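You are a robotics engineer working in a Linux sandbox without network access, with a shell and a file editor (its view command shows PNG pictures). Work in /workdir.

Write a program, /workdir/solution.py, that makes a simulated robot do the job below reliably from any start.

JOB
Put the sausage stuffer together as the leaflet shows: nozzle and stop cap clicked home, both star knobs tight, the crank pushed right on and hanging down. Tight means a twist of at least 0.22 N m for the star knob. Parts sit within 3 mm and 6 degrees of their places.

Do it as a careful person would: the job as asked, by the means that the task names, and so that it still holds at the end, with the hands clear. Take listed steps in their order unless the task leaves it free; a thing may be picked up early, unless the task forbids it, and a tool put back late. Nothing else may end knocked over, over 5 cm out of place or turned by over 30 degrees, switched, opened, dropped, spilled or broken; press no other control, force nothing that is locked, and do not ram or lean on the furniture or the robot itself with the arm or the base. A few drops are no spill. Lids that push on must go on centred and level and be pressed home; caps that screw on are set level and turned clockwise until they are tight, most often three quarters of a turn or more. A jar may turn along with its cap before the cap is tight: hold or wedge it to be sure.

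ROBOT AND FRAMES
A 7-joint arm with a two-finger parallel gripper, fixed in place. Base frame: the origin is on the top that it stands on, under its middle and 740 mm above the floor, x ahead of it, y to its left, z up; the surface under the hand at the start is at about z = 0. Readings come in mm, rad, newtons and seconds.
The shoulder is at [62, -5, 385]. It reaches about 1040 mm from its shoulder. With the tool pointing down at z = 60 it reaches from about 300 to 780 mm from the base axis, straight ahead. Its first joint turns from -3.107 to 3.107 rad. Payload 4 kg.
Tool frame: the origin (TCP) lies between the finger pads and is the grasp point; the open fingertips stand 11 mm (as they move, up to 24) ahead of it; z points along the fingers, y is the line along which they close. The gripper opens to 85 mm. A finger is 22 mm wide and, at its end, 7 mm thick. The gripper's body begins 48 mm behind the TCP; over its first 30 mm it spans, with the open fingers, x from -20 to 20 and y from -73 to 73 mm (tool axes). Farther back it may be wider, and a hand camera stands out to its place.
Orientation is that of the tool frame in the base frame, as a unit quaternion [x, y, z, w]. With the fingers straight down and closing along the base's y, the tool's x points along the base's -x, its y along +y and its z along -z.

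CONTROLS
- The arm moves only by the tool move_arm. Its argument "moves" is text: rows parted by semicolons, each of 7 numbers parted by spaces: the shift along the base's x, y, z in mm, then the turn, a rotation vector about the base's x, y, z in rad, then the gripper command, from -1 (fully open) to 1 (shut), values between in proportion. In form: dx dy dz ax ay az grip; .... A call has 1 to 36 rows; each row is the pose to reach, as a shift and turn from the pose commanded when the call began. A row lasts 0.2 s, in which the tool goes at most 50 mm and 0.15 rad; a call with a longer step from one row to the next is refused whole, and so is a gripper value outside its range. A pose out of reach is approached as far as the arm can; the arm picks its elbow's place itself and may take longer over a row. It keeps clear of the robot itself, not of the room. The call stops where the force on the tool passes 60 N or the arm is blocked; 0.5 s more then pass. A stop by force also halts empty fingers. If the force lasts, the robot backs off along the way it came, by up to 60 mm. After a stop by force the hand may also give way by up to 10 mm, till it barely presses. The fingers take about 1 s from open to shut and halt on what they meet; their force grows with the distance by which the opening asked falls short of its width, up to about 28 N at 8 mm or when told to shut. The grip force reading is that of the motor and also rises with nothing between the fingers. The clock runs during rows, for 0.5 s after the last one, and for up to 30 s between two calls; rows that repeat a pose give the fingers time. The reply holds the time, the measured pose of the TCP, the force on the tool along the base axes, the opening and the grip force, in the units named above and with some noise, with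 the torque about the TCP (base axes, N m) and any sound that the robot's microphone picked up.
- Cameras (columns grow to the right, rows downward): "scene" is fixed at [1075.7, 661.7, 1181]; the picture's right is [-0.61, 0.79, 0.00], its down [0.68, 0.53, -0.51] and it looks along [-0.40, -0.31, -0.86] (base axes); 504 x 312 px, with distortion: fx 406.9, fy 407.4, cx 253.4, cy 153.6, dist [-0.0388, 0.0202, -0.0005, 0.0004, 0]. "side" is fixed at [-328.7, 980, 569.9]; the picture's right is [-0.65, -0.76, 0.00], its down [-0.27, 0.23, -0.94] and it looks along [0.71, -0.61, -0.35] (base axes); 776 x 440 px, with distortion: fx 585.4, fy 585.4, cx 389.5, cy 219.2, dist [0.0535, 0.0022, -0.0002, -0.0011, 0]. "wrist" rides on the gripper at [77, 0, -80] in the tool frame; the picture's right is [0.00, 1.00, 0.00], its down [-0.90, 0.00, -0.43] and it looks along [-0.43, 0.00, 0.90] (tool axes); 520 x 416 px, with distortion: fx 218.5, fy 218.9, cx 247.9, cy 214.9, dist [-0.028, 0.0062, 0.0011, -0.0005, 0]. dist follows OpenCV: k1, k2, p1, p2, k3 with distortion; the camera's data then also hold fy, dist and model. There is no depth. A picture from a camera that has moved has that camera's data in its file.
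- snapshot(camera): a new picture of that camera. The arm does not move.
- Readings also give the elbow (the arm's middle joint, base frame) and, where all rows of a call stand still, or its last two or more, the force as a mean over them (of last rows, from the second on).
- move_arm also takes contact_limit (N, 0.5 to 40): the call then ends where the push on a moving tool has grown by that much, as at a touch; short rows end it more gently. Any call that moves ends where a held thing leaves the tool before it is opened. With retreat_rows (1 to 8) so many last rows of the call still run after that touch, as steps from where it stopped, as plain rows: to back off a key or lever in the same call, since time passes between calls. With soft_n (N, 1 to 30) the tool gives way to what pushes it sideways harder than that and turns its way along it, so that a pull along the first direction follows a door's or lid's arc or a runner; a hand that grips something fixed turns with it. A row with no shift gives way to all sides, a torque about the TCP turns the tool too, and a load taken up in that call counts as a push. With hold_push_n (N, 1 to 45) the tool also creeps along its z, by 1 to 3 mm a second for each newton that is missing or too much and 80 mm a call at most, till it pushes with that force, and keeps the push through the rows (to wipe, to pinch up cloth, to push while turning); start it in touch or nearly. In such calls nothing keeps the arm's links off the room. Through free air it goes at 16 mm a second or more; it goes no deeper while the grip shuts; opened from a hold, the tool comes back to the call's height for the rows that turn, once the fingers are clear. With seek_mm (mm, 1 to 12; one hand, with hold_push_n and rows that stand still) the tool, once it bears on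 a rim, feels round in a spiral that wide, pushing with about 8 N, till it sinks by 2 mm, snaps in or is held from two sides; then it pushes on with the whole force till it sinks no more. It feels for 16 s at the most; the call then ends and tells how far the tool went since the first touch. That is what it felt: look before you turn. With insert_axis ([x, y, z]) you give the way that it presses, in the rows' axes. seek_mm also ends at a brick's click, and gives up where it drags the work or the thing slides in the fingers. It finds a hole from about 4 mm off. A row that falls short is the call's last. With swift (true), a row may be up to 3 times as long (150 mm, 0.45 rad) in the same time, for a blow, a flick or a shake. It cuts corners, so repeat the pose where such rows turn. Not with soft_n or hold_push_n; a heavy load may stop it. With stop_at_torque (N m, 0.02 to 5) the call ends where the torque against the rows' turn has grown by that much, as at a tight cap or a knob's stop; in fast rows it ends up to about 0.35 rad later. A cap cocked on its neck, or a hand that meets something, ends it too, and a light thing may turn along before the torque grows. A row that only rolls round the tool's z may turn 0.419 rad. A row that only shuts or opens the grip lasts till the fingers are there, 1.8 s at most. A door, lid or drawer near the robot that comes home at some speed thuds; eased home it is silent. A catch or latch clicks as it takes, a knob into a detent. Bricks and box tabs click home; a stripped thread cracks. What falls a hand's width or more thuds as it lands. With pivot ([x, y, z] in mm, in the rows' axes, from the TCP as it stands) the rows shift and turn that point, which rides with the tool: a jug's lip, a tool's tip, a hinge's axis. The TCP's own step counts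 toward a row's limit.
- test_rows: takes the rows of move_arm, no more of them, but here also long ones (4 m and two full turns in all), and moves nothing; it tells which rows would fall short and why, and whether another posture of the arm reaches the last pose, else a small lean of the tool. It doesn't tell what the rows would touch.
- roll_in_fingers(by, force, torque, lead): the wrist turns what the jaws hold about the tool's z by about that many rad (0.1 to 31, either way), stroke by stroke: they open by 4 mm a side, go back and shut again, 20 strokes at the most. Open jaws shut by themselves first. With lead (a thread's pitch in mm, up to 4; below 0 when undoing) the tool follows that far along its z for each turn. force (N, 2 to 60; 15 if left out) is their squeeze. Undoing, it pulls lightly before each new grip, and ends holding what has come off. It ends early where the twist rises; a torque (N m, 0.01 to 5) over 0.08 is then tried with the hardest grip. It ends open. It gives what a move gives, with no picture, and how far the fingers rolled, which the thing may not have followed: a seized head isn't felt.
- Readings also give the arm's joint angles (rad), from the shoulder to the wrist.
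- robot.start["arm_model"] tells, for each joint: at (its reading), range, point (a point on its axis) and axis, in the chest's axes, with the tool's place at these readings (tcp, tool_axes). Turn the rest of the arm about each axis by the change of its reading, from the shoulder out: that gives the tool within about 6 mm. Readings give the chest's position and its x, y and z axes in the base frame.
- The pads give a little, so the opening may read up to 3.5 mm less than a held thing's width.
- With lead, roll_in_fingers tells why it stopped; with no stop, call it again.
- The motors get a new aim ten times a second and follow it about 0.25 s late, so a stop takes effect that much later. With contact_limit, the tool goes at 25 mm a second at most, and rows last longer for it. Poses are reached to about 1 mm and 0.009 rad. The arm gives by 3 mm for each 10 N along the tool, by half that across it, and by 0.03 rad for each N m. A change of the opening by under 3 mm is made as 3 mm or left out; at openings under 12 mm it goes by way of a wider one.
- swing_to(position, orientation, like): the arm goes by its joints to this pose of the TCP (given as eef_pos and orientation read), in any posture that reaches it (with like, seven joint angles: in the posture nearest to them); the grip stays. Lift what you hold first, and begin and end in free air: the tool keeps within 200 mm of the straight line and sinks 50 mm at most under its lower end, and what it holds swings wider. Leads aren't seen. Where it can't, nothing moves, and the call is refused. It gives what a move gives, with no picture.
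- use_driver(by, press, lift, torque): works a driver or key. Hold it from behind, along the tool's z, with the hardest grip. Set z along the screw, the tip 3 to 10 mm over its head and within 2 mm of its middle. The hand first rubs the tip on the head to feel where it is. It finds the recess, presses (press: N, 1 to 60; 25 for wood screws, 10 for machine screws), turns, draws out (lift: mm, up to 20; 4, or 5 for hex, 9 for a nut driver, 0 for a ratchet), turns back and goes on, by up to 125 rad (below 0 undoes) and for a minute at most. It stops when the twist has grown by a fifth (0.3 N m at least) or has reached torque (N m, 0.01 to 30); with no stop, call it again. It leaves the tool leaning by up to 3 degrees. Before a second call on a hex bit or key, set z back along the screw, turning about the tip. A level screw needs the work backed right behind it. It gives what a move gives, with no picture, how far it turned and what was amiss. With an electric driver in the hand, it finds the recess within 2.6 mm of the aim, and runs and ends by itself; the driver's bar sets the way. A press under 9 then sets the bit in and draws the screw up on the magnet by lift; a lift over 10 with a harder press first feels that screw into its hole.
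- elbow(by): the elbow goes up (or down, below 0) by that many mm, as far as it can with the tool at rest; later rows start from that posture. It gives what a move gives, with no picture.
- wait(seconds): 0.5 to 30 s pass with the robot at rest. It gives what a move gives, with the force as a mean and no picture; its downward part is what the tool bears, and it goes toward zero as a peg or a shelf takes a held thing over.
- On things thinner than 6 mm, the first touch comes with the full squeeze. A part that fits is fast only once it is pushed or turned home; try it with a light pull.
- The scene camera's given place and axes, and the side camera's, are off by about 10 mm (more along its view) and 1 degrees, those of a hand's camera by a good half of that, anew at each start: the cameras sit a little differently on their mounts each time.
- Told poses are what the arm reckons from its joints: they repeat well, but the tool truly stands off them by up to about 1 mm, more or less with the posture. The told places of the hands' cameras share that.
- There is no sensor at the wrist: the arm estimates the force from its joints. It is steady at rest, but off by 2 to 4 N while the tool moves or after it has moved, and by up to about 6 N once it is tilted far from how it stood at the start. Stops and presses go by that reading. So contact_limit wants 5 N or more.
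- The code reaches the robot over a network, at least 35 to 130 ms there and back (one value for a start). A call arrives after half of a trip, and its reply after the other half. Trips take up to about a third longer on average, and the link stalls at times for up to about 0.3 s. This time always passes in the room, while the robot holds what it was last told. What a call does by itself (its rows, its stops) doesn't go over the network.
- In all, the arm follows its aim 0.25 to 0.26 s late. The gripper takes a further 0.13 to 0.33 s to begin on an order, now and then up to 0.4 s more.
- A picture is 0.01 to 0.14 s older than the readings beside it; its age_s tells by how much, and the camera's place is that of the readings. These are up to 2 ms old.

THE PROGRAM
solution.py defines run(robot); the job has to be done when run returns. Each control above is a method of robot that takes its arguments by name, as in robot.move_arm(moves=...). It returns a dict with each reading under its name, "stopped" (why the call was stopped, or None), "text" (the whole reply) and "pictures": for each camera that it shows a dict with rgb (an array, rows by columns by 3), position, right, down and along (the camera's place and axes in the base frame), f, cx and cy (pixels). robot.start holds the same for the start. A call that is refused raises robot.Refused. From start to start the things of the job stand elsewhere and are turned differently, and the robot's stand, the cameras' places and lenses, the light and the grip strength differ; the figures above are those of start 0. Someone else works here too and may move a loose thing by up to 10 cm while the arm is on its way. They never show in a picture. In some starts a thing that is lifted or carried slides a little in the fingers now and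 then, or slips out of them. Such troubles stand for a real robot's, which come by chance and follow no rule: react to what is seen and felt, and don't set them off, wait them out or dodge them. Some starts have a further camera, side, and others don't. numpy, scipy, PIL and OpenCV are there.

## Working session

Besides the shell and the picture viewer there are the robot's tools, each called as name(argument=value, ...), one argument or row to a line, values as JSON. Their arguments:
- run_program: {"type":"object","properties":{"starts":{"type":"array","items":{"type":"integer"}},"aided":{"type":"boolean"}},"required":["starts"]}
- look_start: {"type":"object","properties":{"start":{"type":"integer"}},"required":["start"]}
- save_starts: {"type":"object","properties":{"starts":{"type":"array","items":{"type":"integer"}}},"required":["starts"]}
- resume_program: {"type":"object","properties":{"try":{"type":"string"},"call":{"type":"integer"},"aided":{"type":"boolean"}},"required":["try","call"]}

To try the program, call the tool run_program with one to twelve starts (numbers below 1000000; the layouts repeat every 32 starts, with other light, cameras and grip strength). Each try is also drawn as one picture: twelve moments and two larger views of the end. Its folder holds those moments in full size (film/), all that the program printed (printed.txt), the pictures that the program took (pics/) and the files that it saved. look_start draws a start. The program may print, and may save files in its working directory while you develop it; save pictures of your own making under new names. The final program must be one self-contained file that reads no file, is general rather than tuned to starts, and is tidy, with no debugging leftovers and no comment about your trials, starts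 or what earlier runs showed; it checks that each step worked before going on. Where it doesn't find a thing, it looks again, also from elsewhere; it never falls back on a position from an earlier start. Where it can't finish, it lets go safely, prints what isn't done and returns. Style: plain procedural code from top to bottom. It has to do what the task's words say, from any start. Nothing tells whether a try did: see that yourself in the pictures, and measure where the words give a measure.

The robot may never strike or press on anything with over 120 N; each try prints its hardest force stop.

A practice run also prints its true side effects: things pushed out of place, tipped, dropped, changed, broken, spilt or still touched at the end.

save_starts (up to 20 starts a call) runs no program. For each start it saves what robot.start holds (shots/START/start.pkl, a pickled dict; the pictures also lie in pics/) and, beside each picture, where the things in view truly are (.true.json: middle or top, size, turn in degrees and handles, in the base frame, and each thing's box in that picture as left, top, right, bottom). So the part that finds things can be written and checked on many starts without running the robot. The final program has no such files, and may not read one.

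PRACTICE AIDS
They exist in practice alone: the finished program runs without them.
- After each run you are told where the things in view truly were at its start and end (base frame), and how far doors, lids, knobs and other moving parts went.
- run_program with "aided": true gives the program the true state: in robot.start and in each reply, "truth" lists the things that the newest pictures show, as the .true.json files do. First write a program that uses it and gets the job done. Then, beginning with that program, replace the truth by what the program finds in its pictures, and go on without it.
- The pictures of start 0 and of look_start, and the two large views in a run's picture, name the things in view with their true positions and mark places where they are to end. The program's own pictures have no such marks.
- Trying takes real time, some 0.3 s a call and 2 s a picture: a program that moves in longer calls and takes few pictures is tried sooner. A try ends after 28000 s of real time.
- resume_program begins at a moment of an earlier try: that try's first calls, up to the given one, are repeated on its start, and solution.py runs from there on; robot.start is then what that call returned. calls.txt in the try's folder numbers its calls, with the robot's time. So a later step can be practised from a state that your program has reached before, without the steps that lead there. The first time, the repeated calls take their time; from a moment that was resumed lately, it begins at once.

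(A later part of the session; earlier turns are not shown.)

```bash
cd /workdir; cat src/e_find.py src/f_plan.py
```

```text
# ---------------------------------------------------------------------------
# Finding things: colours at a few telling points first, then the outline
# ---------------------------------------------------------------------------

# Mean and spread of log(red / green), log(blue / green) and log(brightness), each less that of the bench.
COLOURS = {"bench": [(0, 0.01, -0.1), (0.06, 0.05, 0.3)], "pale": [(0.18, -0.15, 0.2), (0.08, 0.08, 0.32)],
           "dark": [(0.16, -0.11, -0.95), (0.13, 0.1, 0.3)], "red": [(1.1, -0.18, 0), (0.3, 0.15, 0.45)],
           "wood": [(0.33, -0.48, 0.3), (0.12, 0.14, 0.25)], "brown": [(0.55, -0.46, -0.4), (0.16, 0.16, 0.33)]}


def colour_maps(view):
    """For each colour, how likely each pixel is to have it."""
    if "colours" not in view:
        logs = np.log(cv2.GaussianBlur(view["image"], (0, 0), 0.6) + 6)
        hue = np.stack([logs[..., 0] - logs[..., 1], logs[..., 2] - logs[..., 1], logs.max(2)], -1)
        blue = (hue[..., 1] - hue[..., 0] > 0.14) & (hue[..., 2] > 4) & ~view["hand"]
        hue -= np.median(hue[blue], 0) if blue.sum() > 500 else [-0.19, 0.12, 5]
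        odds = np.array([(1 + np.sum(((hue - mean) / spread) ** 2, 2) / 8) ** -5.5 / np.prod(spread) ** 0.5
                         for mean, spread in COLOURS.values()], np.float32)
        view["colours"] = dict(zip(COLOURS, odds / odds.sum(0)))
    return view["colours"]


def colour_at(views, colours, points):
    """How likely points in the room have one of the colours: a mean over the views that show them."""
    total, count = np.full(points.shape[:-1], 0.03), np.full(points.shape[:-1], 0.1)
    for view in views:
        P = apply(inv(view["camera"]), points)
        uv = project(view, P).astype(np.float32)
        shown = cv2.remap((~view["hand"]).astype(np.float32), uv, None, cv2.INTER_NEAREST) * (P[..., 2] > 20)
        total += shown * cv2.remap(sum(colour_maps(view)[c] for c in colours.split()), uv, None, cv2.INTER_LINEAR)
        count += shown
    return total / count


def colour_match(shape, T, views, others=()):
    """How well a shape's colours suit the pictures at pose T, and the share of it that they can show."""
    shares, facing = [], 0
    for view in views:
        C = inv(view["camera"]) @ T
        index = np.flatnonzero((np.sum(unit(inv(C)[:3, 3] - shape["skin"]) * shape["normals"], 1) > 0.35)
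                               & (shape["colours"] != "any"))
        index = index[::1 + len(index) // 200]
        facing += len(index)
        P = apply(C, shape["skin"][index])
        seen = in_sight(view, P) & ~hidden(P, np.concatenate([apply(C, shape["triangles"]), covering(view, others)]))
        pixels = project(view, P[seen]).round().astype(int)
        shares += [colour_maps(view)[colour][v, u] for colour, (u, v) in zip(shape["colours"][index[seen]], pixels)]
    return np.sum(shares) / (len(shares) + 1), len(shares) / (facing + 1)


def search(name, views, middle, reach, height=0):
    """Poses within reach of the middle at which the colours suit a thing, with scores, the best first."""
    step, turns, probes = PROBES[name]
    span = int(max(norm(points, axis=1).max() for _, _, points in probes) / step) + 2
    ticks = np.arange(-span - reach // step, span + reach // step + 1) * step
    x, y = np.meshgrid(middle[0] + ticks, middle[1] + ticks, indexing="ij")
    layers = [colour_at(views, colours, np.stack([x, y, 0 * x + z + height], -1)).ravel() for colours, z, _ in probes]
    cells = np.flatnonzero((np.hypot(x - middle[0], y - middle[1]).ravel() <= reach) & (layers[0] > 0.15))
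    best, best_yaw = np.zeros(x.size), np.zeros(x.size)
    for yaw in np.arange(turns) * 2 * np.pi / turns:
        left, score = cells, np.ones(len(cells))
        for layer, (_, _, points) in zip(layers, probes):
            offsets = (points @ turn(yaw * Z)[:2, :2].T / step).round().astype(int) @ [len(ticks), 1]
            share = layer[left[:, None] + offsets].mean(1)
            left, score = left[share > 0.12], (score * share)[share > 0.12]
        best_yaw[left[score > best[left]]] = yaw
        best[left] = np.maximum(best[left], score)
    found, x, y = [], x.ravel(), y.ravel()
    while len(found) < 4 and best.max() > 0:
        k = best.argmax()
        found.append((best[k] ** (1 / len(probes)), shift(0, 0, height) @ standing(x[k], y[k], best_yaw[k])))
        best[np.hypot(x - x[k], y - y[k]) < 25] = 0
    return found


def spots(*places):
    return np.array(places, float)


def along(corners):
    """Points along a closed outline."""
    return np.concatenate([corners + (np.roll(corners, -1, 0) - corners) * t for t in np.arange(6) / 6])


# Grid step, number of turns to try, and groups of (colours, height, points). The first group holds the origin.
PROBES = {
    "base": (4, 60, [("dark", 52, circle(4, n=6)), ("pale", 52, circle(26, n=12)),
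                     ("pale", 5, along(rectangle(-86, 86, -81, 51))), ("bench", 0, along(rectangle(-105, 105, -100, 70))),
                     ("pale", 5, spots((-80, -75), (80, -75), (-60, -75), (60, -75))),
                     ("bench", 0, spots((-80, 72), (80, 72), (-60, 72), (60, 72)))]),
    "barrel": (2, 1, [("bench dark", 99, circle(30, n=12)), ("pale", 99, circle(43.5)), ("bench dark", 99, circle(37)),
                      ("bench", 99, circle(51))]),
    "piston": (3, 1, [("pale dark", 22, circle(5, n=6)), ("pale", 20, circle(22)), ("pale", 20, circle(34)),
                      ("bench", 8, circle(50))]),
    "bridge": (3, 60, [("red dark", 44, circle(3, n=6)), ("red", 44, circle(12, 2, n=8)),
                       ("red", 7, along(rectangle(-72, -40, -9, 9))), ("red", 7, along(rectangle(40, 72, -9, 9))),
                       ("pale", 32, spots(*[(12, -y) for y in range(22, 66, 4)])),
                       ("bench", 4, along(rectangle(-88, 88, -24, 24)))]),
    "knob": (2, 1, [("dark", 27, circle(6, n=6)), ("dark", 27, circle(14)), ("bench", 20, circle(25))]),
    "cap": (2, 1, [("dark", 20, circle(3, n=6)), ("dark", 18, circle(9)), ("bench", 16, circle(17))]),
    "crank": (2, 72, [("pale dark bench", 18, spots((0, 0))), ("pale", 18, along(rectangle(-8, 8, -8, 8))),
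                      ("pale", 6, along(rectangle(-4, 4, -50, -18))), ("brown", 45, circle(5, 0, -65, 6)),
                      ("bench", 6, along(rectangle(-17, 17, -82, 18)))]),
    "nozzle": (3, 72, [("pale", 32, circle(4, n=6)), ("pale", 32, spots(*[(0, -y) for y in range(8, 92, 6)])),
                       ("pale", 32, spots((0, 4), (0, 21))), ("wood", 10, along(rectangle(-18, 18, -80, 10))),
                       ("bench", 26, spots((-8, -102), (0, -102), (8, -102), (-8, 33), (0, 33), (8, 33)))]),
    "pin": (2, 48, [("red", 8, spots((0, -4), (0, -9), (0, -14), (3, -9), (-3, -9))),
                    ("pale dark", 7, spots(*[(0, y) for y in range(5, 32, 3)])), ("bench", 6, circle(17, 0, -9))]),
    "block": (3, 24, [("wood brown dark", 40, spots((0, 0))), ("wood", 40, along(rectangle(-19, 19, -19, 19))),
                      ("wood", 40, circle(10, n=8)), ("bench", 30, along(rectangle(-34, 34, -34, 34)))]),
    "rest": (3, 60, [("wood pale", 5, spots((0, 0))), ("wood brown", 5, spots(*[(x, y) for x in (-19, 19) for y in (-20, 0, 20)])),
                     ("wood", 26, rectangle(-19, 19, -37, 37)), ("bench", 5, along(rectangle(-33, 33, -58, 58)))]),
    "leaflet": (6, 120, [("pale", 12, spots((0, 5))), ("bench", 0, np.c_[-200:201:40, [-9] * 11]),
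                         ("pale", 14, np.c_[-200:201:40, [6] * 11]), ("pale wood", 90, spots((-200, 49), (200, 49))),
                         ("bench", 40, spots((-222, 20), (222, 20)))]),
}
LYING = {"nozzle": shift(0, 0, 26) @ FORWARD, "pin": shift(0, 0, 7.4) @ FORWARD}
ON_BENCH = [3, 3, 0.5, 0.003, 0.003, 0.1]


def locate(job, name, views, middle, reach, leeway=ON_BENCH):
    """The poses near the middle at which a thing may stand on the bench, with their merits, the best first."""
    found = search(name, views, middle, reach, job["bench"])
    fitted = []
    for score, T in found:
        if score > 0.8 * found[0][0]:
            T, support = fit_pose(SHAPES[name], T @ LYING.get(name, SAME), views, leeway, reaches=(6, 4, 3, 2))
            fitted.append((score ** 2 * support, T))
    return sorted(fitted, key=lambda pair: -pair[0])


def calibrate(job, views):
    """From views all round the base: where the camera truly sits on the hand, and where the base stands."""
    base = job["things"]["base"]
    found = [(view, locate(job, "base", [view], base[:2, 3], 70, [8, 8, 8, 0.02, 0.02, 0.08])) for view in views]
    seen = [(view, inv(view["camera"]) @ poses[0][1]) for view, poses in found if poses and poses[0][0] > 0.15]
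    if len(seen) < 3:
        raise Trouble("the base shows in too few pictures")
    base = standing(*base[:2, 3], heading(seen[0][0]["camera"] @ seen[0][1]))
    corners = np.c_[rectangle(-90, 90, -90, 60), np.zeros(4)]

    def misfit(x):
        gaps = [apply(view["told"] @ twist(x[:6]) @ T, corners) - apply(base @ twist(x[6:]), corners) for view, T in seen]
        return np.r_[np.ravel(gaps), x / [10, 10, 10, 0.02, 0.02, 0.02, 50, 50, 1, 0.002, 0.002, 0.2]]

    x = least_squares(misfit, np.zeros(12), loss="soft_l1", x_scale=np.tile([1, 1, 1, 0.003, 0.003, 0.003], 2)).x
    x, support = fit_outline(SHAPES["base"], views,
                             lambda x, view: inv(view["told"] @ twist(x[:6])) @ base @ twist(x[6:]),
                             [10, 10, 10, 0.02, 0.02, 0.02, 50, 50, 0.3, 1e-4, 1e-4, 0.2], (4, 3, 2, 2), start=x)
    job["mount"], job["things"]["base"] = twist(x[:6]), base @ twist(x[6:])
    job["bench"] = job["things"]["base"][2, 3]
    for view in views:
        place_camera(job, view)
    return support


# ---------------------------------------------------------------------------
# Room for the hand, and ways through it
# ---------------------------------------------------------------------------

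WORKSPACE = np.array([[-640, -560, 0], [700, 340, 900]])     # about the base; a wall stands behind the leaflet
ALLOWANCE = np.array([1, 1, 2, 2, 2] * 2 + [3, 5, 5, 5, 5, 8])     # mm kept free round each of the hand's boxes
CORNERS = np.array(list(np.ndindex(2, 2, 2)))[:, None]


def shape_of(name):
    return SHAPES[name.split()[0]]


def raised(T, by):
    return shift(0, 0, by) @ T


def backed(T, by):
    return T @ shift(0, 0, -by)


def obstacles(job, *leave_out):
    points = np.concatenate([apply(T, shape_of(name)["skin"]) for name, T in job["things"].items() if name not in leave_out])
    cells, cell_of = np.unique((points / 20).round(), axis=0, return_inverse=True)
    return {"points": points, "cells": cells * 20, "cell of": cell_of.ravel(), "tree": cKDTree(points)}


def box_gaps(boxes, P):
    return (norm(np.maximum(np.maximum(boxes[:, 0] - P[:, None], P[:, None] - boxes[:, 1]), 0), axis=2) - ALLOWANCE).min(1)


def slack(job, room, T, opening, load=None):
    """Spare room (mm, 30 at most) round the hand and forearm at pose T, and round the points that they carry."""
    boxes, spare = hand_boxes(opening), [30]
    corners = apply(inv(job["things"]["base"]) @ T, np.where(CORNERS, boxes[:, 0], boxes[:, 1]))
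    spare.append((np.minimum(corners - WORKSPACE[0], WORKSPACE[1] - corners).min(2) - ALLOWANCE).min())
    cells = apply(inv(T), room["cells"])
    near = np.flatnonzero((np.abs(cells - [20, 0, -165]) < [125, 125, 245]).all(1))
    gaps = np.full(len(cells), 99.0)
    gaps[near] = box_gaps(boxes, cells[near])
    close = (gaps < min(gaps.min() + 25, 48))[room["cell of"]]
    spare.append(box_gaps(boxes, apply(inv(T), room["points"][close])).min(initial=30))
    q = posture(job, T)[0]
    elbow = job["shoulder"] + job["upper arm"] * (turn(q[0] * Z) @ turn(q[1] * Y))[:3, 2]
    forearm = np.linspace(elbow, backed(T, job["hand length"])[:3, 3], 8)
    spare.append(room["tree"].query(forearm, distance_upper_bound=100)[0].min() - 60)
    if load is not None:
        points = apply(T, load)
        spare += [room["tree"].query(points, distance_upper_bound=30)[0].min() - 1, points[:, 2].min() - job["bench"] + 1]
    return min(spare)


def strain(job, room, poses, opening):
    """A cost for working at the poses: it grows near joint limits and obstacles, and is endless beyond them."""
    postures = [posture(job, T) for T in poses]
    margin = min(margin for _, margin in postures)
    if margin < 0.12 or np.abs(np.diff([q for q, _ in postures], axis=0)[:, 6]).max(initial=0) > 4:
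        return np.inf
    spare = 30
    for T in poses:
        spare = min(spare, slack(job, room, T, opening))
        if spare < 0:
            return np.inf
    lean = angle_between(poses[0][:3, 2], -Z)
    return (lean ** 2 + 8 * max(0, 0.5 - margin) ** 2 + 1.5 / (2 + spare) + max(0, 0.2 - abs(postures[0][0][5]))
            + 0.02 * postures[0][0][6] ** 2)


def carried_points(job):
    if job["held"]:
        return apply(job["in hand"], shape_of(job["held"])["skin"][::3])


def route(job, B):
    """Legs from the present pose to pose B: up, across (turning about the arm's first axis), and down."""
    A, room, load = job["aim"], obstacles(job, job["held"]), carried_points(job)

    def clear(poses, needed):
        fine = subdivide(poses, 15, 0.1)
        postures = [posture(job, T) for T in [poses[0], *fine]]
        return (min(margin for _, margin in postures) > min(0.1, postures[0][1] - 0.02)
                and np.abs(np.diff([q[6] for q, _ in postures])).max() < 4
                and all(slack(job, room, T, job["opening"], load) > needed for T in fine))

    def lifted(T, height):
        place = polar(job, raised(T, height - T[2, 3]))
        rise = backed(from_polar(job, *place), job["hand length"])[2, 3] - job["shoulder"][2]
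        limit = np.sqrt(max(0, (0.97 * (job["upper arm"] + job["forearm"])) ** 2 - rise ** 2))
        place[1] = min(place[1], limit + max(0, 60 - (height - T[2, 3])))
        return place

    ends = [slack(job, room, T, job["opening"], load) for T in (A, B)]
    for height in max(A[2, 3], B[2, 3]) + np.arange(0, 361, 30):
        a, b = lifted(A, height), lifted(B, height)
        up, down = [A, from_polar(job, *a)], [from_polar(job, *b), B]
        if clear(up, min(4, ends[0] - 1)) and clear(down, min(4, ends[1] - 1)):
            for extra in 2 * np.pi * np.array([0, 1, -1])[:, None] * np.eye(6)[5]:
                across = [from_polar(job, *place) for place in np.linspace(a, b + extra, 13)]
                if clear(across, 18 if norm(step_between(A, B) * [1, 1, 1, 200, 200, 200]) > 40 else min(ends) - 1):
                    return [leg[1:] for leg in (up, across, down) if not np.allclose(leg[0], leg[-1], atol=1e-4)]
    raise Trouble("no clear way for the hand")


# ---------------------------------------------------------------------------
# Grasps. Every part goes home along its own -z.
# ---------------------------------------------------------------------------

def pinch(width, point, depth, yaw, tilt):
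    """The tool's pose with the fingertips so deep beyond a point; tilt > 0 leans it to the camera's side."""
    return shift(*point) @ turn(yaw * Z) @ turn(np.radians(tilt) * Y) @ DOWN @ shift(0, 0, depth - fingertip(width))


def low_pinch(width, y, yaw, tilt, height=1.8):
    """The tool's pose for a low thing at y: the fingers' lowest corner stays just over the bench."""
    side = 1 if tilt > 0 else -1
    corner = side * np.interp(abs(tilt), [0, 15, 30, 45, 60], [11, 9, 3.5, 0, -3])
    point = apply(standing(0, y, yaw), np.array([corner, 0, height]))
    return pinch(width, point, 0, yaw, tilt) @ shift(-11 * side, 0, 0)


QUARTER = np.pi / 2
TILTS = (0, -12, 12, -24, 24, -36, 36, -48)

# For each part: its place on the base, the way (mm) from first touch to there, its number of like turns,
# grasps to fit it with and further ones to move it with, each as (width, tool pose as it lies, extra cost).
PARTS = {
    "nozzle": {"place": shift(0, -82, 26.5) @ FORWARD, "way": 26, "turns": 24,
               "fit": [(20.2, pinch(20.2, (0, -39, 26), 12, yaw, tilt), 0)
                       for yaw in (-QUARTER, QUARTER) for tilt in (0, -12, 12, -24, -36)]},
    "pin": {"place": shift(11.8, -69.9, 47.3), "way": 34, "turns": 24,
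            "fit": [(14.6, low_pinch(14.6, -10, QUARTER, tilt), 0) for tilt in (-45, -55)],
            "move": [(14.6 + 12 * abs(skew), low_pinch(14.6, -9.3, yaw + skew, tilt), 2 * abs(skew))
                     for yaw in (-QUARTER, QUARTER) for skew in (0, -0.3, 0.3, -0.6, 0.6) for tilt in (0, 15, -15, -30, -45)]
            + [(14.6, low_pinch(14.6, -9.3, yaw, tilt, 4.5), 0.7) for yaw in (-QUARTER, QUARTER) for tilt in (0, 20, -20, -35)]
            + [(53, low_pinch(53, 7.5, yaw, tilt), 1) for yaw in (0, np.pi) for tilt in (0, 15, -15, -30, -40)]},
    "barrel": {"place": shift(0, 0, 52), "way": 10, "turns": 24,
               "fit": [(7, pinch(7, (42.3, 0, 92), 16, yaw, tilt), abs(tilt) / 30)
                       for yaw in (-QUARTER, QUARTER) for tilt in TILTS[:5]]},
    "piston": {"place": shift(0, 0, 52), "way": 100, "turns": 24,
               "fit": [(13.6, pinch(13.6, (0, 0, 150), 14, 0, tilt), 0) for tilt in TILTS]},
    "bridge": {"place": shift(0, 0, 152), "way": 78, "turns": 1,
               "fit": [(44, pinch(44, (2, 0, 32), 12, yaw, tilt), 0) for yaw in (-QUARTER, QUARTER) for tilt in TILTS[:7]],
               "move": [(32, pinch(32, (-10, 0, 32), 12, yaw, tilt), 0.3) for yaw in (0, np.pi) for tilt in TILTS]},
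    "knob": {"place": shift(66.1, 0, 159.7), "way": 13, "turns": 6,
             "fit": [(32.6, pinch(32.6, (0, 0, 23), 5.5, QUARTER, 0), 0)],
             "move": [(32.6, pinch(32.6, (0, 0, 23), 7, QUARTER, tilt), 0) for tilt in TILTS]},
    "cap": {"place": shift(0, 0, 218.4), "way": 11, "turns": 24,
            "fit": [(26, pinch(26, (0, 0, 18), 9, 0, tilt), abs(tilt) / 30) for tilt in TILTS[:3]],
            "move": [(26, pinch(26, (0, 0, 18), 8, 0, tilt), 0) for tilt in TILTS]},
    "crank": {"place": shift(0, 0, 152) @ SHAFT @ shift(0, 0, 49.1), "way": 20.5, "turns": 1,
              "fit": [(22.2, low_pinch(22.2, 0, np.sign(tilt) * QUARTER, tilt), 0) for tilt in (-45, -55, -35, -20, 25, 15, 1)],
              "move": [(22, pinch(22, (0, -65, 42), 12, yaw, tilt), 0.3) for yaw in np.arange(12) * np.pi / 6 for tilt in TILTS]
              + [(22.2, low_pinch(22.2, 0, yaw, tilt), 0) for yaw in (-QUARTER, QUARTER) for tilt in (0, 15, -15, -30)]},
}
STEPS = ["nozzle", "pin", "barrel", "piston", "bridge", "knob 1", "knob 2", "cap", "crank"]


def part_of(name):
    return PARTS[name.split()[0]]


def lying(name):
    return LYING.get(name.split()[0], SAME)


def like_turns(name):
    n = part_of(name)["turns"]
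    return [turn(2 * np.pi * k / n * Z) for k in range(n)]


def best_pick(job, room, name, P, width, G):
    """The easiest way to take a part at pose P with grasp G: (cost, the like pose of the part, opening)."""
    best = (np.inf, P, width)
    for S in like_turns(name):
        T = P @ S @ G
        if angle_between(T[:3, 2], -Z) ** 2 < min(best[0], 1.2):
            for spare, extra in ((22, 0), (9, 0.5)):
                cost = extra + strain(job, room, [T, backed(T, 35), backed(T, 70), raised(T, 50)], width + spare)
                best = min(best, (cost, P @ S, width + spare), key=lambda option: option[0])
                if cost < np.inf:
                    break
    return best


def home_of(job, name):
    return job["things"]["base"] @ turn(np.pi * Z * (name == "knob 2")) @ part_of(name)["place"]


def best_fitting(job, room, name, width, G):
    """The easiest way to bring a part home with grasp G: (cost, the part's pose there)."""
    best, way = (np.inf, None), part_of(name)["way"]
    for S in [turn(k * np.pi / 12 * Z) for k in range(24)] if part_of(name)["turns"] > 1 else [SAME]:
        Q = home_of(job, name) @ S
        T = backed(Q, -8 * (name == "pin")) @ G
        if angle_between(T[:3, 2], -Z) ** 2 < best[0]:
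            cost = strain(job, room, [T, backed(Q, -way / 2) @ G, backed(Q, -way - 12) @ G, backed(T, 60)], width + 9)
            best = min(best, (cost, Q), key=lambda option: option[0])
    return best


def grasps_of(name, *uses):
    return [(width, inv(lying(name)) @ G, extra) for use in uses for width, G, extra in part_of(name).get(use, [])]


def plan_fitting(job, name):
    """The best plan to take a part from where it lies and fit it, or None."""
    room, plans = obstacles(job, name), []
    for width, G, extra in grasps_of(name, "fit"):
        cost, P, opening = best_pick(job, room, name, job["things"][name], width, G)
        if cost < np.inf:
            more, Q = best_fitting(job, room, name, width, G)
            plans.append({"cost": cost + more + extra, "from": P, "to": Q, "grasp": G, "width": width, "opening": opening})
    return min((plan for plan in plans if plan["cost"] < np.inf), key=lambda plan: plan["cost"], default=None)


def in_nozzle_lane(job, points):
    x, y, _ = apply(inv(job["things"]["base"]), points).T
    return (np.abs(x) < 48) & (y < -85) & (y > -235)


def free_spots(job, room):
    """A few places on the bare bench within easy reach, the best first."""
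    base = job["things"]["base"]
    grid = apply(base, np.mgrid[-400:401:20, -220:141:20, 0:1].reshape(3, -1).T.astype(float))
    taken = np.concatenate([room["cells"][room["cells"][:, 2] < 250], grid[in_nozzle_lane(job, grid)]])
    free = cKDTree(taken[:, :2]).query(grid[:, :2])[0]
    bare = np.min([colour_at(job["survey"], "bench", grid[None] + [*side, 0])[0] for side in circle(45, n=4)], 0) > 0.3
    worth = np.minimum(free, 130) - 0.4 * np.maximum(0, np.abs(norm((grid - job["shoulder"])[:, :2], axis=1) - 490) - 70)
    worth[(free < 45) | ~bare] = -np.inf
    while worth.max() > -np.inf:
        spot = grid[worth.argmax()]
        yield spot
        worth[norm(grid - spot, axis=1) < 70] = -np.inf


def plan_moving(job, name):
    """The best plan to put a part at a free place from which it can be fitted, or None."""
    room, picks, plans = obstacles(job, name), [], []
    for width, G, extra in grasps_of(name, "fit", "move"):
        cost, P, opening = best_pick(job, room, name, job["things"][name], width, G)
        if cost < np.inf:
            picks.append({"cost": cost + extra, "from": P, "grasp": G, "width": width, "opening": opening})
    picks = sorted(picks, key=lambda pick: pick["cost"])[:4]
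    fixed = obstacles(job, *[other for other in STEPS if other not in job["done"]])
    later = [(extra + best_fitting(job, fixed, name, width, G)[0], width, G) for width, G, extra in grasps_of(name, "fit")]
    later = sorted(later, key=lambda option: option[0])[:3]
    skin = apply(lying(name), shape_of(name)["skin"][::5])
    middle = (skin.min(0) + skin.max(0)) / 2 * [1, 1, 0]
    for count, spot in enumerate(free_spots(job, room) if picks else []):
        for yaw in np.arange(12) * np.pi / 6:
            level = shift(*spot) @ turn(yaw * Z) @ shift(*-middle)
            points, Q = apply(level, skin), level @ lying(name)
            if room["tree"].query(points)[0].min() < 25 or in_nozzle_lane(job, points).any():
                continue
            again = min(extra + best_pick(job, room, name, Q, width, G)[0] for extra, width, G in later)
            for pick in picks if again < np.inf else []:
                T = Q @ pick["grasp"]
                cost = strain(job, room, [T, backed(T, 70), raised(T, 50)], pick["width"] + 22)
                if cost < np.inf:
                    plans.append({**pick, "cost": pick["cost"] + cost + again, "to": Q})
        if plans and count >= 2:
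            break
    return min(plans, key=lambda plan: plan["cost"], default=None)
```

```bash
cd /workdir; cat src/g_look.py src/h_job.py; cat build.py dbg.py mkstate.py mon.py off.py x1.py
```

```text
# ---------------------------------------------------------------------------
# Getting about and looking
# ---------------------------------------------------------------------------

def arrive(job, T):
    """Make up for what the arm sags or was put off its aim by."""
    for _ in range(2):
        if norm(step_between(job["tool"], T) * [1, 1, 1, 80, 80, 80]) > 1.5:
            job["aim"] = job["tool"]
            move(job, T, mm=10, rad=0.04)


def travel(job, T):
    for leg in route(job, T):
        if not move(job, *leg):
            raise Trouble("the arm did not get through")
    arrive(job, T)


def viewpoint(job, target, distance, lean, roll):
    """The tool's pose for a picture of the target."""
    bearing = np.arctan2(*(target - job["shoulder"])[1::-1])
    R = (turn(bearing * Z) @ turn([*lean, 0]) @ turn(roll * Z) @ DOWN)[:3, :3]
    return pose(target - R @ (distance * CAMERA[:3, :3] @ unit(np.array([0, -0.15, 1])) + CAMERA[:3, 3]), R)


def look_at(job, target, distance, lean=(0, 0), roll=0):
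    """Take a picture of the target, with the tool leaning and rolled about as given as far as there is room."""
    room, options = obstacles(job, job["held"]), []
    for more_lean in (0, -0.2, 0.2, -0.4, 0.4, -0.6, -0.8):
        for more_roll in (0, -0.8, 0.8, -1.6, 1.6, -2.4, 2.4):
            T = viewpoint(job, target, distance, np.add(lean, (0, more_lean)), roll + more_roll)
            if posture(job, T)[1] > 0.25 and slack(job, room, T, job["opening"], carried_points(job)) > 20:
                options.append((more_lean ** 2 + 0.1 * more_roll ** 2, T))
    if not options:
        raise Trouble("no place to look from")
    travel(job, min(options, key=lambda option: option[0])[1])
    return take_picture(job)


def on_base(job, x, y, z=0):
    return apply(job["things"]["base"], np.array([x, y, z], float))


def survey(job):
    """Find the base, calibrate the hand's camera on it, and find everything else."""
    things, start = job["things"], job["robot"].start["pictures"]
    views = [place_camera(job, make_view(picture, job["tool"] if camera == "wrist" else None, job["opening"]))
             for camera, picture in start.items()]
    found = [option for view in views for option in locate(job, "base", [view], (400, 0), 700, [8, 8, 8, 0.02, 0.02, 0.08])]
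    merit, T = max(found, key=lambda option: option[0], default=(0, None))
    if merit < 0.15:
        raise Trouble("the stuffer's base is not to be seen")
    things["base"], things["stand"] = standing(*T[:2, 3], heading(T)), SAME
    things["leaflet"] = things["base"] @ shift(0, 170, 0)
    things["unseen"] = things["base"]
    views = [look_at(job, on_base(job, 0, -30), 480)]
    for lean, roll in (((0, -0.4), -2.5), ((0.35, 0), -1.4), ((0, 0.15), 0), ((-0.35, 0), 1.4), ((0, -0.1), 2.5)):
        views.append(look_at(job, on_base(job, 0, -15, 60), 360, lean, roll))
    views += [look_at(job, on_base(job, x, -60), 450) for x in (-300, 300)]
    calibrate(job, views)
    job["survey"] = views
    for merit, T in locate(job, "leaflet", views, on_base(job, 0, 210)[:2], 200, [10, 10, 0.5, 0.003, 0.003, 0.1])[:1]:
        things["leaflet"] = T
    for name in ("block", "rest", "nozzle", "pin", "barrel", "piston", "bridge", "knob", "cap", "crank"):
        found = locate(job, name, views, on_base(job, 0, 0)[:2], 560)
        for label, (merit, T) in zip(["knob 1", "knob 2"] if name == "knob" else [name], found):
            things[label] = T
    del things["unseen"]


def in_front(job, name):
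    """The things that may hide the named one."""
    middle = job["things"][name][:3, 3]
    return [(shape_of(other), T) for other, T in job["things"].items()
            if other not in (name, "stand", "leaflet") and norm((T[:3, 3] - middle)[:2]) < 200]


def confirm(job, name, view):
    """Check a part's pose against a close picture."""
    T, support = fit_pose(shape_of(name), job["things"][name], [view], [2, 2, 0.4, 0.003, 0.003, 0.05],
                          reaches=(6, 4, 3), others=in_front(job, name))
    match, shown = colour_match(shape_of(name), T, [view], in_front(job, name))
    job["things"][name] = T
    return support, match


def look_in_hand(job, view):
    """Find how the held part sits in the fingers."""
    name = job["held"]
    leeway = [2, 2, 2, 0.08, 0.08, 0.03] if name == "barrel" else [2, 0.4, 1, 0.015, 0.05, 0.015]
    frame = view["tool"] @ shift(0, 0, 12)
    T, support = fit_pose(shape_of(name), view["tool"] @ job["in hand"], [view], leeway, frame, reaches=(10, 6, 4, 3))
    match, shown = colour_match(shape_of(name), T, [view])
    job["in hand"], job["things"][name] = inv(view["tool"]) @ T, T
    return support, match


def look_at_stuffer(job, view):
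    """The stuffer's pose as the hand's camera sees it from here."""
    base = job["things"]["base"]
    built = joined([(shape_of(name), inv(base) @ job["things"][name]) for name in ["base", *job["done"]]])
    held = [(shape_of(job["held"]), view["tool"] @ job["in hand"])] if job["held"] else []
    return fit_pose(built, base, [view], [0.3, 0.3, 0.1, 1e-4, 1e-4, 2e-4], reaches=(4, 3), others=held)


# ---------------------------------------------------------------------------
# Handling the parts
# ---------------------------------------------------------------------------

def hover(job, name, planner):
    """Bring the open hand over a part, with a plan that a fresh picture bears out."""
    for _ in range(4):
        plan, before = planner(job, name), job["things"][name]
        if plan is None:
            return None
        if plan["opening"] < job["opening"]:
            set_opening(job, plan["opening"])
        travel(job, backed(plan["from"] @ plan["grasp"], 70))
        set_opening(job, plan["opening"])
        confirm(job, name, take_picture(job))
        if norm(step_between(before, job["things"][name]) * [1, 1, 1, 40, 40, 40]) < 5:
            return {**plan, "from": job["things"][name] @ inv(before) @ plan["from"]}
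    raise Trouble("the %s does not stay put" % name)


def take(job, name, plan):
    T = plan["from"] @ plan["grasp"]
    move(job, backed(T, 20), mm=25)
    move(job, T, contact_limit=12)
    set_opening(job, 0)
    if not -5 < job["opening"] - plan["width"] < 4:
        raise Trouble("the fingers did not close on the %s" % name)
    job["held"], job["in hand"] = name, inv(job["tool"]) @ plan["from"]
    move(job, raised(T, 40), mm=12)
    look_in_hand(job, take_picture(job))


def holding_at(job, Q):
    """The tool's pose that brings the held part to pose Q."""
    return Q @ inv(job["in hand"])


def let_go(job, spare=9):
    name = job["held"]
    job["things"][name], job["held"] = job["tool"] @ job["in hand"], None
    set_opening(job, job["opening"] + spare + 2)
    job["aim"] = job["tool"]
    move(job, backed(job["aim"], 60), mm=15)


def put_aside(job, name):
    plan = hover(job, name, plan_moving)
    take(job, name, plan)
    travel(job, raised(holding_at(job, plan["to"]), 15))
    look_in_hand(job, take_picture(job))
    T = holding_at(job, plan["to"])
    move(job, T, contact_limit=6)
    let_go(job, 18)
    job["things"][name] = plan["to"]


def gap_to(job, Q):
    return (inv(Q) @ job["tool"] @ job["in hand"])[2, 3]


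def slide(job, Q, gap, limit):
    move(job, holding_at(job, backed(Q, -gap)), mm=4, contact_limit=limit)
    return gap_to(job, Q) - gap


def press(job, Q, force, **options):
    read(job, job["robot"].move_arm(moves=rows_text(job, [job["aim"]] * 10), hold_push_n=force,
                                    insert_axis=(-Q[:3, 2]).tolist(), **options))
    job["aim"] = job["tool"]


def fit_part(job, name):
    plan = hover(job, name, plan_fitting)
    if plan is None:
        put_aside(job, name)
        plan = hover(job, name, plan_fitting)
    take(job, name, plan)
    way, Q = part_of(name)["way"], plan["to"]
    travel(job, holding_at(job, backed(Q, -way - 14)))
    view = take_picture(job)
    look_in_hand(job, view)
    base, support = look_at_stuffer(job, view)
    Q = base @ inv(job["things"]["base"]) @ Q
    T = holding_at(job, backed(Q, -way - 6))
    move(job, T, mm=5, rad=0.03)
    arrive(job, T)
    short = 8 if name == "pin" else 6 if "knob" in name else -1
    left = slide(job, Q, short, 8)
    if left > way - short - 4:
        press(job, Q, 10, seek_mm=3)
        left = slide(job, Q, short, 10)
    take_picture(job)
    if name in ("nozzle", "cap", "crank"):
        press(job, Q, 10)
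        press(job, Q, 18)
        press(job, Q, 28)
    if "knob" in name:
        press(job, Q, 5)
        read(job, job["robot"].roll_in_fingers(by=30, force=20, torque=0.35, lead=1.25))
    let_go(job)
    job["things"][name] = home_of(job, name) @ turn(heading(inv(Q) @ job["things"][name]) * Z) if part_of(name)["turns"] > 1 else home_of(job, name)
    job["done"].append(name)
    take_picture(job)


def work(job):
    if "survey" not in job:
        survey(job)
    for name in STEPS[1:]:
        if name not in job["done"] and in_nozzle_lane(job, apply(job["things"][name], shape_of(name)["skin"])).any():
            put_aside(job, name)
    for name in STEPS:
        if name not in job["done"]:
            fit_part(job, name)


def run(robot):
    work(start_job(robot))
import sys,glob,pickle,zlib,base64,cv2
s=''.join(open(f).read() for f in sorted(glob.glob('src/*.py')))
a=sys.argv[1:]
if a and a[0]!='final':
    res=None
    for x in a:
        if x.endswith('.pkl'):
            c,n,job,views=pickle.load(open(x,'rb')); print('resume at call',c)
            for v in views: v['image']=cv2.imencode('.jpg',v['image'])[1]; v['hand']=v['hand']
            res=base64.b64encode(zlib.compress(pickle.dumps((c,n,job,views))))
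    s+='\nRESUME=%r\n'%res+open('dbg.py').read()+''.join(open(x).read() for x in a if x.endswith('.py'))
open('solution.py','w').write(s); compile(s,'solution.py','exec')


# ======================= debugging harness (not part of the final program) =======================
import pickle, time, re, traceback, base64, zlib
np.set_printoptions(precision=1, suppress=True, linewidth=200)
DBG = {'calls': 0, 'job': None, 'n': 0, 'truth': None, 't0': time.time()}
def six(v): return '[%.1f %.1f %.1f | %.1f %.1f %.1f]' % (*v[:3], *np.degrees(v[3:]))
class Spy:
    def __init__(s, r): s.r, s.start, s.Refused = r, r.start, r.Refused
    def __getattr__(s, name):
        def call(**k):
            DBG['calls'] += 1
            rep = getattr(s.r, name)(**k)
            if rep.get('truth'): DBG['truth'] = rep['truth']
            if 'eef_pos' in rep:
                opts = {a: b for a, b in k.items() if a not in ('moves', 'seconds', 'position', 'orientation', 'like', 'insert_axis')}
                known = ('time_s', 'eef_pos', 'orientation', 'wrist_', 'gripper_', 'joint', 'elbow', 'chest', 'mean')
                extra = ' / '.join(l for l in rep['text'].split('\n') if l.strip() and not l.startswith(known))
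                if opts or rep['stopped'] or extra or VERBOSE:
                    print('   #%d %s %s t=%.0f F=%s M=%s w=%.1f %s' % (DBG['calls'], name, opts, rep['time_s'], np.array(rep['wrist_force']), np.round(rep['wrist_torque'], 2).tolist(), rep['gripper_width'], extra[:330]))
            return rep
        return call
VERBOSE = False
def save_overlay(view, items, tag):
    sc = 2; im = cv2.resize(view['image'][:, :, ::-1].clip(0, 255).astype(np.uint8), None, fx=sc, fy=sc, interpolation=cv2.INTER_CUBIC)
    for k, (shape, T) in enumerate(items):
        C = inv(view['camera']) @ T; idx = outline_points(shape, C, view, np.zeros((0, 3, 3)))
        for u in (project(view, apply(C, shape['points'][idx])) + .5) * sc - .5: cv2.circle(im, (int(u[0] * 16), int(u[1] * 16)), 8, [(0, 255, 0), (0, 255, 255), (255, 0, 255)][k % 3], -1, cv2.LINE_AA, 4)
    cv2.putText(im, '%d %s' % (view.get('n', 0), tag), (5, 25), 0, .8, (0, 255, 255), 2)
    cv2.imwrite('o%03d_%s.jpg' % (view.get('n', 0), tag.replace(' ', '_')), im)
def wrap(name, after=None, before=None):
    if name not in globals(): return
    f = globals()[name]
    def g(*a, **k):
        state = before(*a, **k) if before else None
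        r = f(*a, **k)
        if after: after(r, state, *a, **k)
        return r
    globals()[name] = g
def slim(job): return {k: v for k, v in job.items() if k not in ('robot', 'reply', 'survey')}
def a_pic(view, st, job):
    DBG['n'] += 1; view['n'] = DBG['n']
    pickle.dump(({**view, 'image': view['image'].astype(np.uint8)}, slim(job), DBG['truth']), open('p%03d.pkl' % DBG['n'], 'wb'))
wrap('take_picture', a_pic)
def a_confirm(r, old, job, name, view):
    print('  confirm', name, 'pic', view['n'], np.round(r, 2).tolist(), six(step_between(old, job['things'][name]))); save_overlay(view, [(shape_of(name), job['things'][name])], 'confirm ' + name)
wrap('confirm', a_confirm, lambda job, name, view: job['things'][name])
def a_hand(r, old, job, view):
    d = step_between(old, job['in hand']); d[:3] = apply(job['in hand'] @ inv(old), 12 * Z) - 12 * Z
    print('  in hand', job['held'], 'pic', view['n'], np.round(r, 2).tolist(), six(d), 'w=%.1f' % job['opening']); save_overlay(view, [(shape_of(job['held']), view['tool'] @ job['in hand'])], 'hand ' + job['held'])
wrap('look_in_hand', a_hand, lambda job, view: job['in hand'])
def a_stuffer(r, st, job, view):
    print('  stuffer pic', view['n'], '%.2f' % r[1], six(step_between(job['things']['base'], r[0])))
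    save_overlay(view, [(shape_of(n), r[0] @ inv(job['things']['base']) @ job['things'][n]) for n in ['base', *job['done']]], 'stuffer')
wrap('look_at_stuffer', a_stuffer)
def a_travel(r, st, job, T):
    q = np.array(job['reply']['joint angles']); d = q - posture(job, T)[0]
    if abs(q[2]) > .35 or norm(step_between(job['tool'], T)[:3]) > 1.5: print('  travel #%d q=%s off %s' % (DBG['calls'], np.round(q, 2).tolist(), six(step_between(T, job['tool']))))
wrap('travel', a_travel)
def a_plan(p, st, job, name):
    print(' plan', name, p and 'cost %.1f lean %.0f>%.0f width %.0f opening %.0f' % (p['cost'], *[np.degrees(angle_between((p[k] @ p['grasp'])[:3, 2], -Z)) for k in ('from', 'to')], p['width'], p['opening']))
wrap('plan_fitting', a_plan); wrap('plan_moving', a_plan)
def a_gap(r, st, job, Q, *a, **k): print('    -> part at', six(step_between(SAME, inv(Q) @ job['tool'] @ job['in hand'])))
wrap('slide', a_gap); wrap('press', a_gap)
def b_step(job, name, *a):
    print('== %s (call %d, %.0f s real)' % (name, DBG['calls'], time.time() - DBG['t0']))
    pickle.dump((DBG['calls'], DBG['n'], slim(job), [{**v, 'image': v['image'].astype(np.uint8), 'colours': None} for v in job['survey']]), open('state_%s_%d.pkl' % (name.replace(' ', ''), DBG['calls']), 'wb'))
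wrap('fit_part', None, b_step)
_start_job = start_job
def start_job(robot):
    if RESUME:
        DBG['calls'], DBG['n'], job, views = pickle.loads(zlib.decompress(base64.b64decode(RESUME)))
        for v in views: v['image'] = cv2.imdecode(v['image'], 1).astype(np.float32); del v['colours']
        job.update(robot=robot, survey=views)
    else: job = _start_job(robot)
    DBG['job'] = job
    return job
_run = run
def run(robot):
    try: _run(Spy(robot))
    except Exception: print(traceback.format_exc()[-700:])
    print('calls', DBG['calls'], 'pictures', DBG['n'], 'real %.0f s' % (time.time() - DBG['t0']))
import sys,pickle,glob
d=glob.glob('runs/'+sys.argv[1]+'*')[0]; n=int(sys.argv[2]); call=int(sys.argv[3])
view,job,truth=pickle.load(open(d+'/p%03d.pkl'%n,'rb')); views=pickle.load(open(sorted(glob.glob(d+'/state_*.pkl'))[0],'rb'))[3]
pickle.dump((call,n,job,views),open('st.pkl','wb'))
import sys,glob,cv2,pickle,numpy as np
d=glob.glob('runs/'+sys.argv[1]+'*')[0]; ims=[]; W=int(sys.argv[2]); cols=int(sys.argv[3])
for a in sys.argv[4:]:
    crop=None
    if a.endswith('c'): a=a[:-1]; crop=1
    if a[0]=='p':
        im=cv2.resize(pickle.load(open(d+'/p%03d.pkl'%int(a[1:]),'rb'))[0]['image'][:,:,::-1].copy(),None,fx=2,fy=2,interpolation=cv2.INTER_CUBIC); cv2.putText(im,a,(5,25),0,.8,(0,255,255),2); L=[im]
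    else: L=[cv2.imread(f) for f in sorted(glob.glob(d+'/o%03d_*.jpg'%int(a)))]
    for im in L:
        if crop: im=im[330:770,222:772].copy(); cv2.putText(im,a,(5,20),0,.6,(0,255,255),2)
        ims.append(cv2.resize(im,(W,int(W*.8)),interpolation=cv2.INTER_AREA if not crop else cv2.INTER_CUBIC))
while len(ims)%cols: ims.append(ims[0]*0)
cv2.imwrite('v/a.png',np.vstack([np.hstack(ims[i:i+cols]) for i in range(0,len(ims),cols)]))
import pickle,glob,sys,json,os,time
exec(''.join(open(f).read() for f in sorted(glob.glob('src/*.py'))))
NAMES={'locking pin':'pin','stuffer barrel':'barrel','stuffer piston':'piston','gearbox bridge':'bridge','stuffer crank':'crank','stuffer nozzle':'nozzle','star knob':'knob','round stop cap':'cap','nozzle rest':'rest','pin block':'block','leaflet':'leaflet'}
def true_pose(t):
    n=NAMES[t['name']]; T=standing(*t['centre'][:2],np.radians(t['yaw']))
    return n,T@{'bridge':shift(0,27,0),'crank':shift(0,32.4,0),'nozzle':shift(0,34.5,26)@FORWARD,'pin':shift(0,-7.5,7.4)@FORWARD,'leaflet':shift(0,-96,0),'rest':turn(np.pi/2*Z)}.get(n,SAME)
class FakeRobot:
    def __init__(s,start): s.start=start
def survey(s):
    start=pickle.load(open(f'shots/{s}/start.pkl','rb')); job=start_job(FakeRobot(start))
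    out,tr=pickle.load(open(glob.glob(f'runs/00[89]_start{s}/survey.pkl')[0],'rb'))
    T={}
    for L in [tr]+[o[3] for o in out]:
        for t in L or []: T[(t['name'],round(t['centre'][0]),round(t['centre'][1]))]=t
    return job,[place_camera(job,make_view(*o[:3])) for o in out],[true_pose(t) for t in T.values()]
SEEN=[0,1,2,3,4,5,6,7,8,9,10,11,13,15]
def tile(ims,cols):
    ims=list(ims)
    while len(ims)%cols: ims.append(ims[0]*0)
    return np.vstack([np.hstack(ims[i:i+cols]) for i in range(0,len(ims),cols)])
def overlay(view,items,scale=2,crop=None,size=None):
    uvs=[]
    for n,T in items:
        Tc=inv(view['camera'])@T; idx=outline_points(SHAPES[n],Tc,view,np.zeros((0,3,3))); uvs.append(project(view,apply(Tc,SHAPES[n]['points'][idx])))
    h,w=view['image'].shape[:2]; o=np.zeros(2); W,H=int(w*scale),int(h*scale)
    if crop is not None: o=np.array(crop[:2],float); W,H=int(crop[2]*scale),int(crop[3]*scale)
    if size is not None and len(uvs[0]):
        lo,hi=uvs[0].min(0)-12,uvs[0].max(0)+12; scale=size/(hi-lo).max(); o=(lo+hi)/2-size/2/scale; W=H=size
    elif size is not None: W=H=size; scale=size/520
    im=view['image'][:,:,::-1].copy(); im[view['hand']]+=[0,0,25]
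    im=cv2.warpAffine(im,np.array([[scale,0,-o[0]*scale],[0,scale,-o[1]*scale]]),(W,H),flags=cv2.INTER_CUBIC).clip(0,255).astype(np.uint8)
    for k,uv in enumerate(uvs):
        for u in (uv-o)*scale: cv2.circle(im,(int(u[0]*16),int(u[1]*16)),8,[(0,255,0),(0,255,255),(255,0,255)][min(k,2)],-1,cv2.LINE_AA,4)
    return im
def world(s):
    C=pickle.load(open('calib.pkl','rb')); job,views,TT=survey(s); job['mount'],B=C[s]; job['bench']=B[2,3]
    job['things']={'base':B,'stand':SAME}; k=0
    for n,T in TT:
        if n=='knob': k+=1; n='knob %d'%k
        job['things'][n]=T
    for v in views: place_camera(job,v)
    return job,views
ORDER=['nozzle','pin','barrel','piston','bridge','knob 1','knob 2','cap','crank']
def lean(T): return np.degrees(angle_between(T[:3,2],-Z))
def plan_view(job,extra=(),sc=0.5):
    B=inv(job['things']['base']); im=np.full((int(760*sc),int(1360*sc),3),255,np.uint8)
    def px(P): P=apply(B,P); return np.c_[(P[:,0]+680)*sc,(420-P[:,1])*sc].astype(int)
    for k,(n,T) in enumerate(job['things'].items()):
        col={'pin':(0,0,255),'bridge':(0,0,200),'knob':(0,0,0),'cap':(90,0,90),'crank':(0,140,0),'nozzle':(255,120,0),'rest':(0,170,220),'block':(0,170,220),'barrel':(200,60,60),'piston':(180,180,0)}.get(n.split()[0],(150,150,150))
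        for u in px(apply(T,shape_of(n)['skin'])): cv2.circle(im,tuple(map(int,u)),1,col,-1)
    for P in extra:
        for u in px(P): cv2.circle(im,tuple(map(int,u)),0,(255,0,255),-1)
    c=tuple(map(int,px(job['shoulder'][None])[0]))
    for r in (300,715): cv2.circle(im,c,int(r*sc),(0,200,0),1)
    return im
VERBOSE=False
def work(job):
    r=settle(job); job['aim']=job['tool']; job['grip']=1-56/42.5
    Q=home_of(job,'knob 1')
    move(job,raised(job['aim'],-3))
    for k in range(3):
        read(job,job['robot'].roll_in_fingers(by=6,force=20,torque=0.3,lead=1.5)); a_gap(0,0,job,Q); print(job['reply']['text'].split('chest axes')[1][60:])
        job['aim']=job['tool']
    take_picture(job)
    move(job,raised(job['aim'],60)); job['held']=None; job['things']['knob 1']=Q; job['done'].append('knob 1')
    for name in ('cap','crank'): fit_part(job,name)
```

View /workdir/start0/pics/000_scene.png

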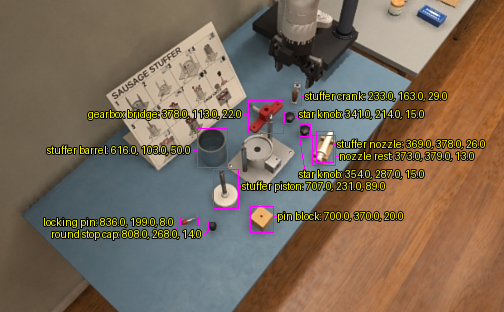

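```bash
cd /workdir; ls v | head -50; ls runs/013_start14; tail -30 runs/013_start14/printed.txt | cut -c1-260; nproc; free -g | head -2
```

```text
a.png
b.png
fit_barrel.pkl
fit_base.pkl
fit_block.pkl
fit_bridge.pkl
fit_cap.pkl
fit_crank.pkl
fit_knob.pkl
fit_nozzle.pkl
fit_pin.pkl
fit_piston.pkl
leaf.png
leaf_-70.png
leaf_0.png
leaf_75.png
m_scene.png
m_wrist.png
s2_scene.png
s2_side.png
s2_wrist.png
calls.txt
film
film.png
o048_confirm_cap.jpg
o049_hand_cap.jpg
o050_hand_cap.jpg
o050_stuffer.jpg
o053_confirm_crank.jpg
o054_hand_crank.jpg
o055_hand_crank.jpg
p047.pkl
p048.pkl
p049.pkl
p050.pkl
p051.pkl
p052.pkl
p053.pkl
p054.pkl
p055.pkl
pics
printed.txt
solution.py
state_cap_267.pkl
state_crank_299.pkl
    -> part at [1.8 0.1 2.6 | 0.1 -0.6 0.1]
== crank (call 299, 551 s real)
 plan crank None
 plan crank cost 2.5 lean 12>12 width 22 opening 44
  confirm crank pic 53 [0.56, 0.88] [-1.6 -0.3 0.3 | -0.0 -0.1 -0.7]
   #308 move_arm {'contact_limit': 12} t=681 F=[ 0.8 -1.1  3.6] M=[0.02, 0.26, -0.02] w=43.7 
  in hand crank pic 54 [0.54, 0.84] [0.1 0.3 -0.7 | 0.0 0.4 0.2] w=22.1
  in hand crank pic 55 [0.55, 0.8] [0.1 -0.1 -0.2 | 0.1 0.0 -0.1] w=22.1
   #318 move_arm {'contact_limit': 6} t=693 F=[-0.7  0.2  3.7] M=[-0.23, 0.0, -0.09] w=22.1 
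 plan crank cost 2.1 lean 55>35 width 22 opening 44
k
    for name in ('cap','crank'): fit_part(job,name)
                                 ~~~~~~~~^^^^^^^^^^
  File "solution.py", line 1193, in g
    r = f(*a, **k)
  File "solution.py", line 1113, in fit_part
    plan = hover(job, name, plan_fitting)
  File "solution.py", line 1050, in hover
    travel(job, backed(plan["from"] @ plan["grasp"], 70))
    ~~~~~~^^^^^^^^^^^^^^^^^^^^^^^^^^^^^^^^^^^^^^^^^^^^^^^
  File "solution.py", line 1193, in g
    r = f(*a, **k)
  File "solution.py", line 945, in travel
    for leg in route(job, T):
               ~~~~~^^^^^^^^
  File "solution.py", line 767, in route
    raise Trouble("no clear way for the hand")
<run_path>.Trouble: no clear way for the hand

calls 321 pictures 55 real 598 s
2
               total        used        free      shared  buff/cache   available
Mem:               3           0           3           0           0           3
```

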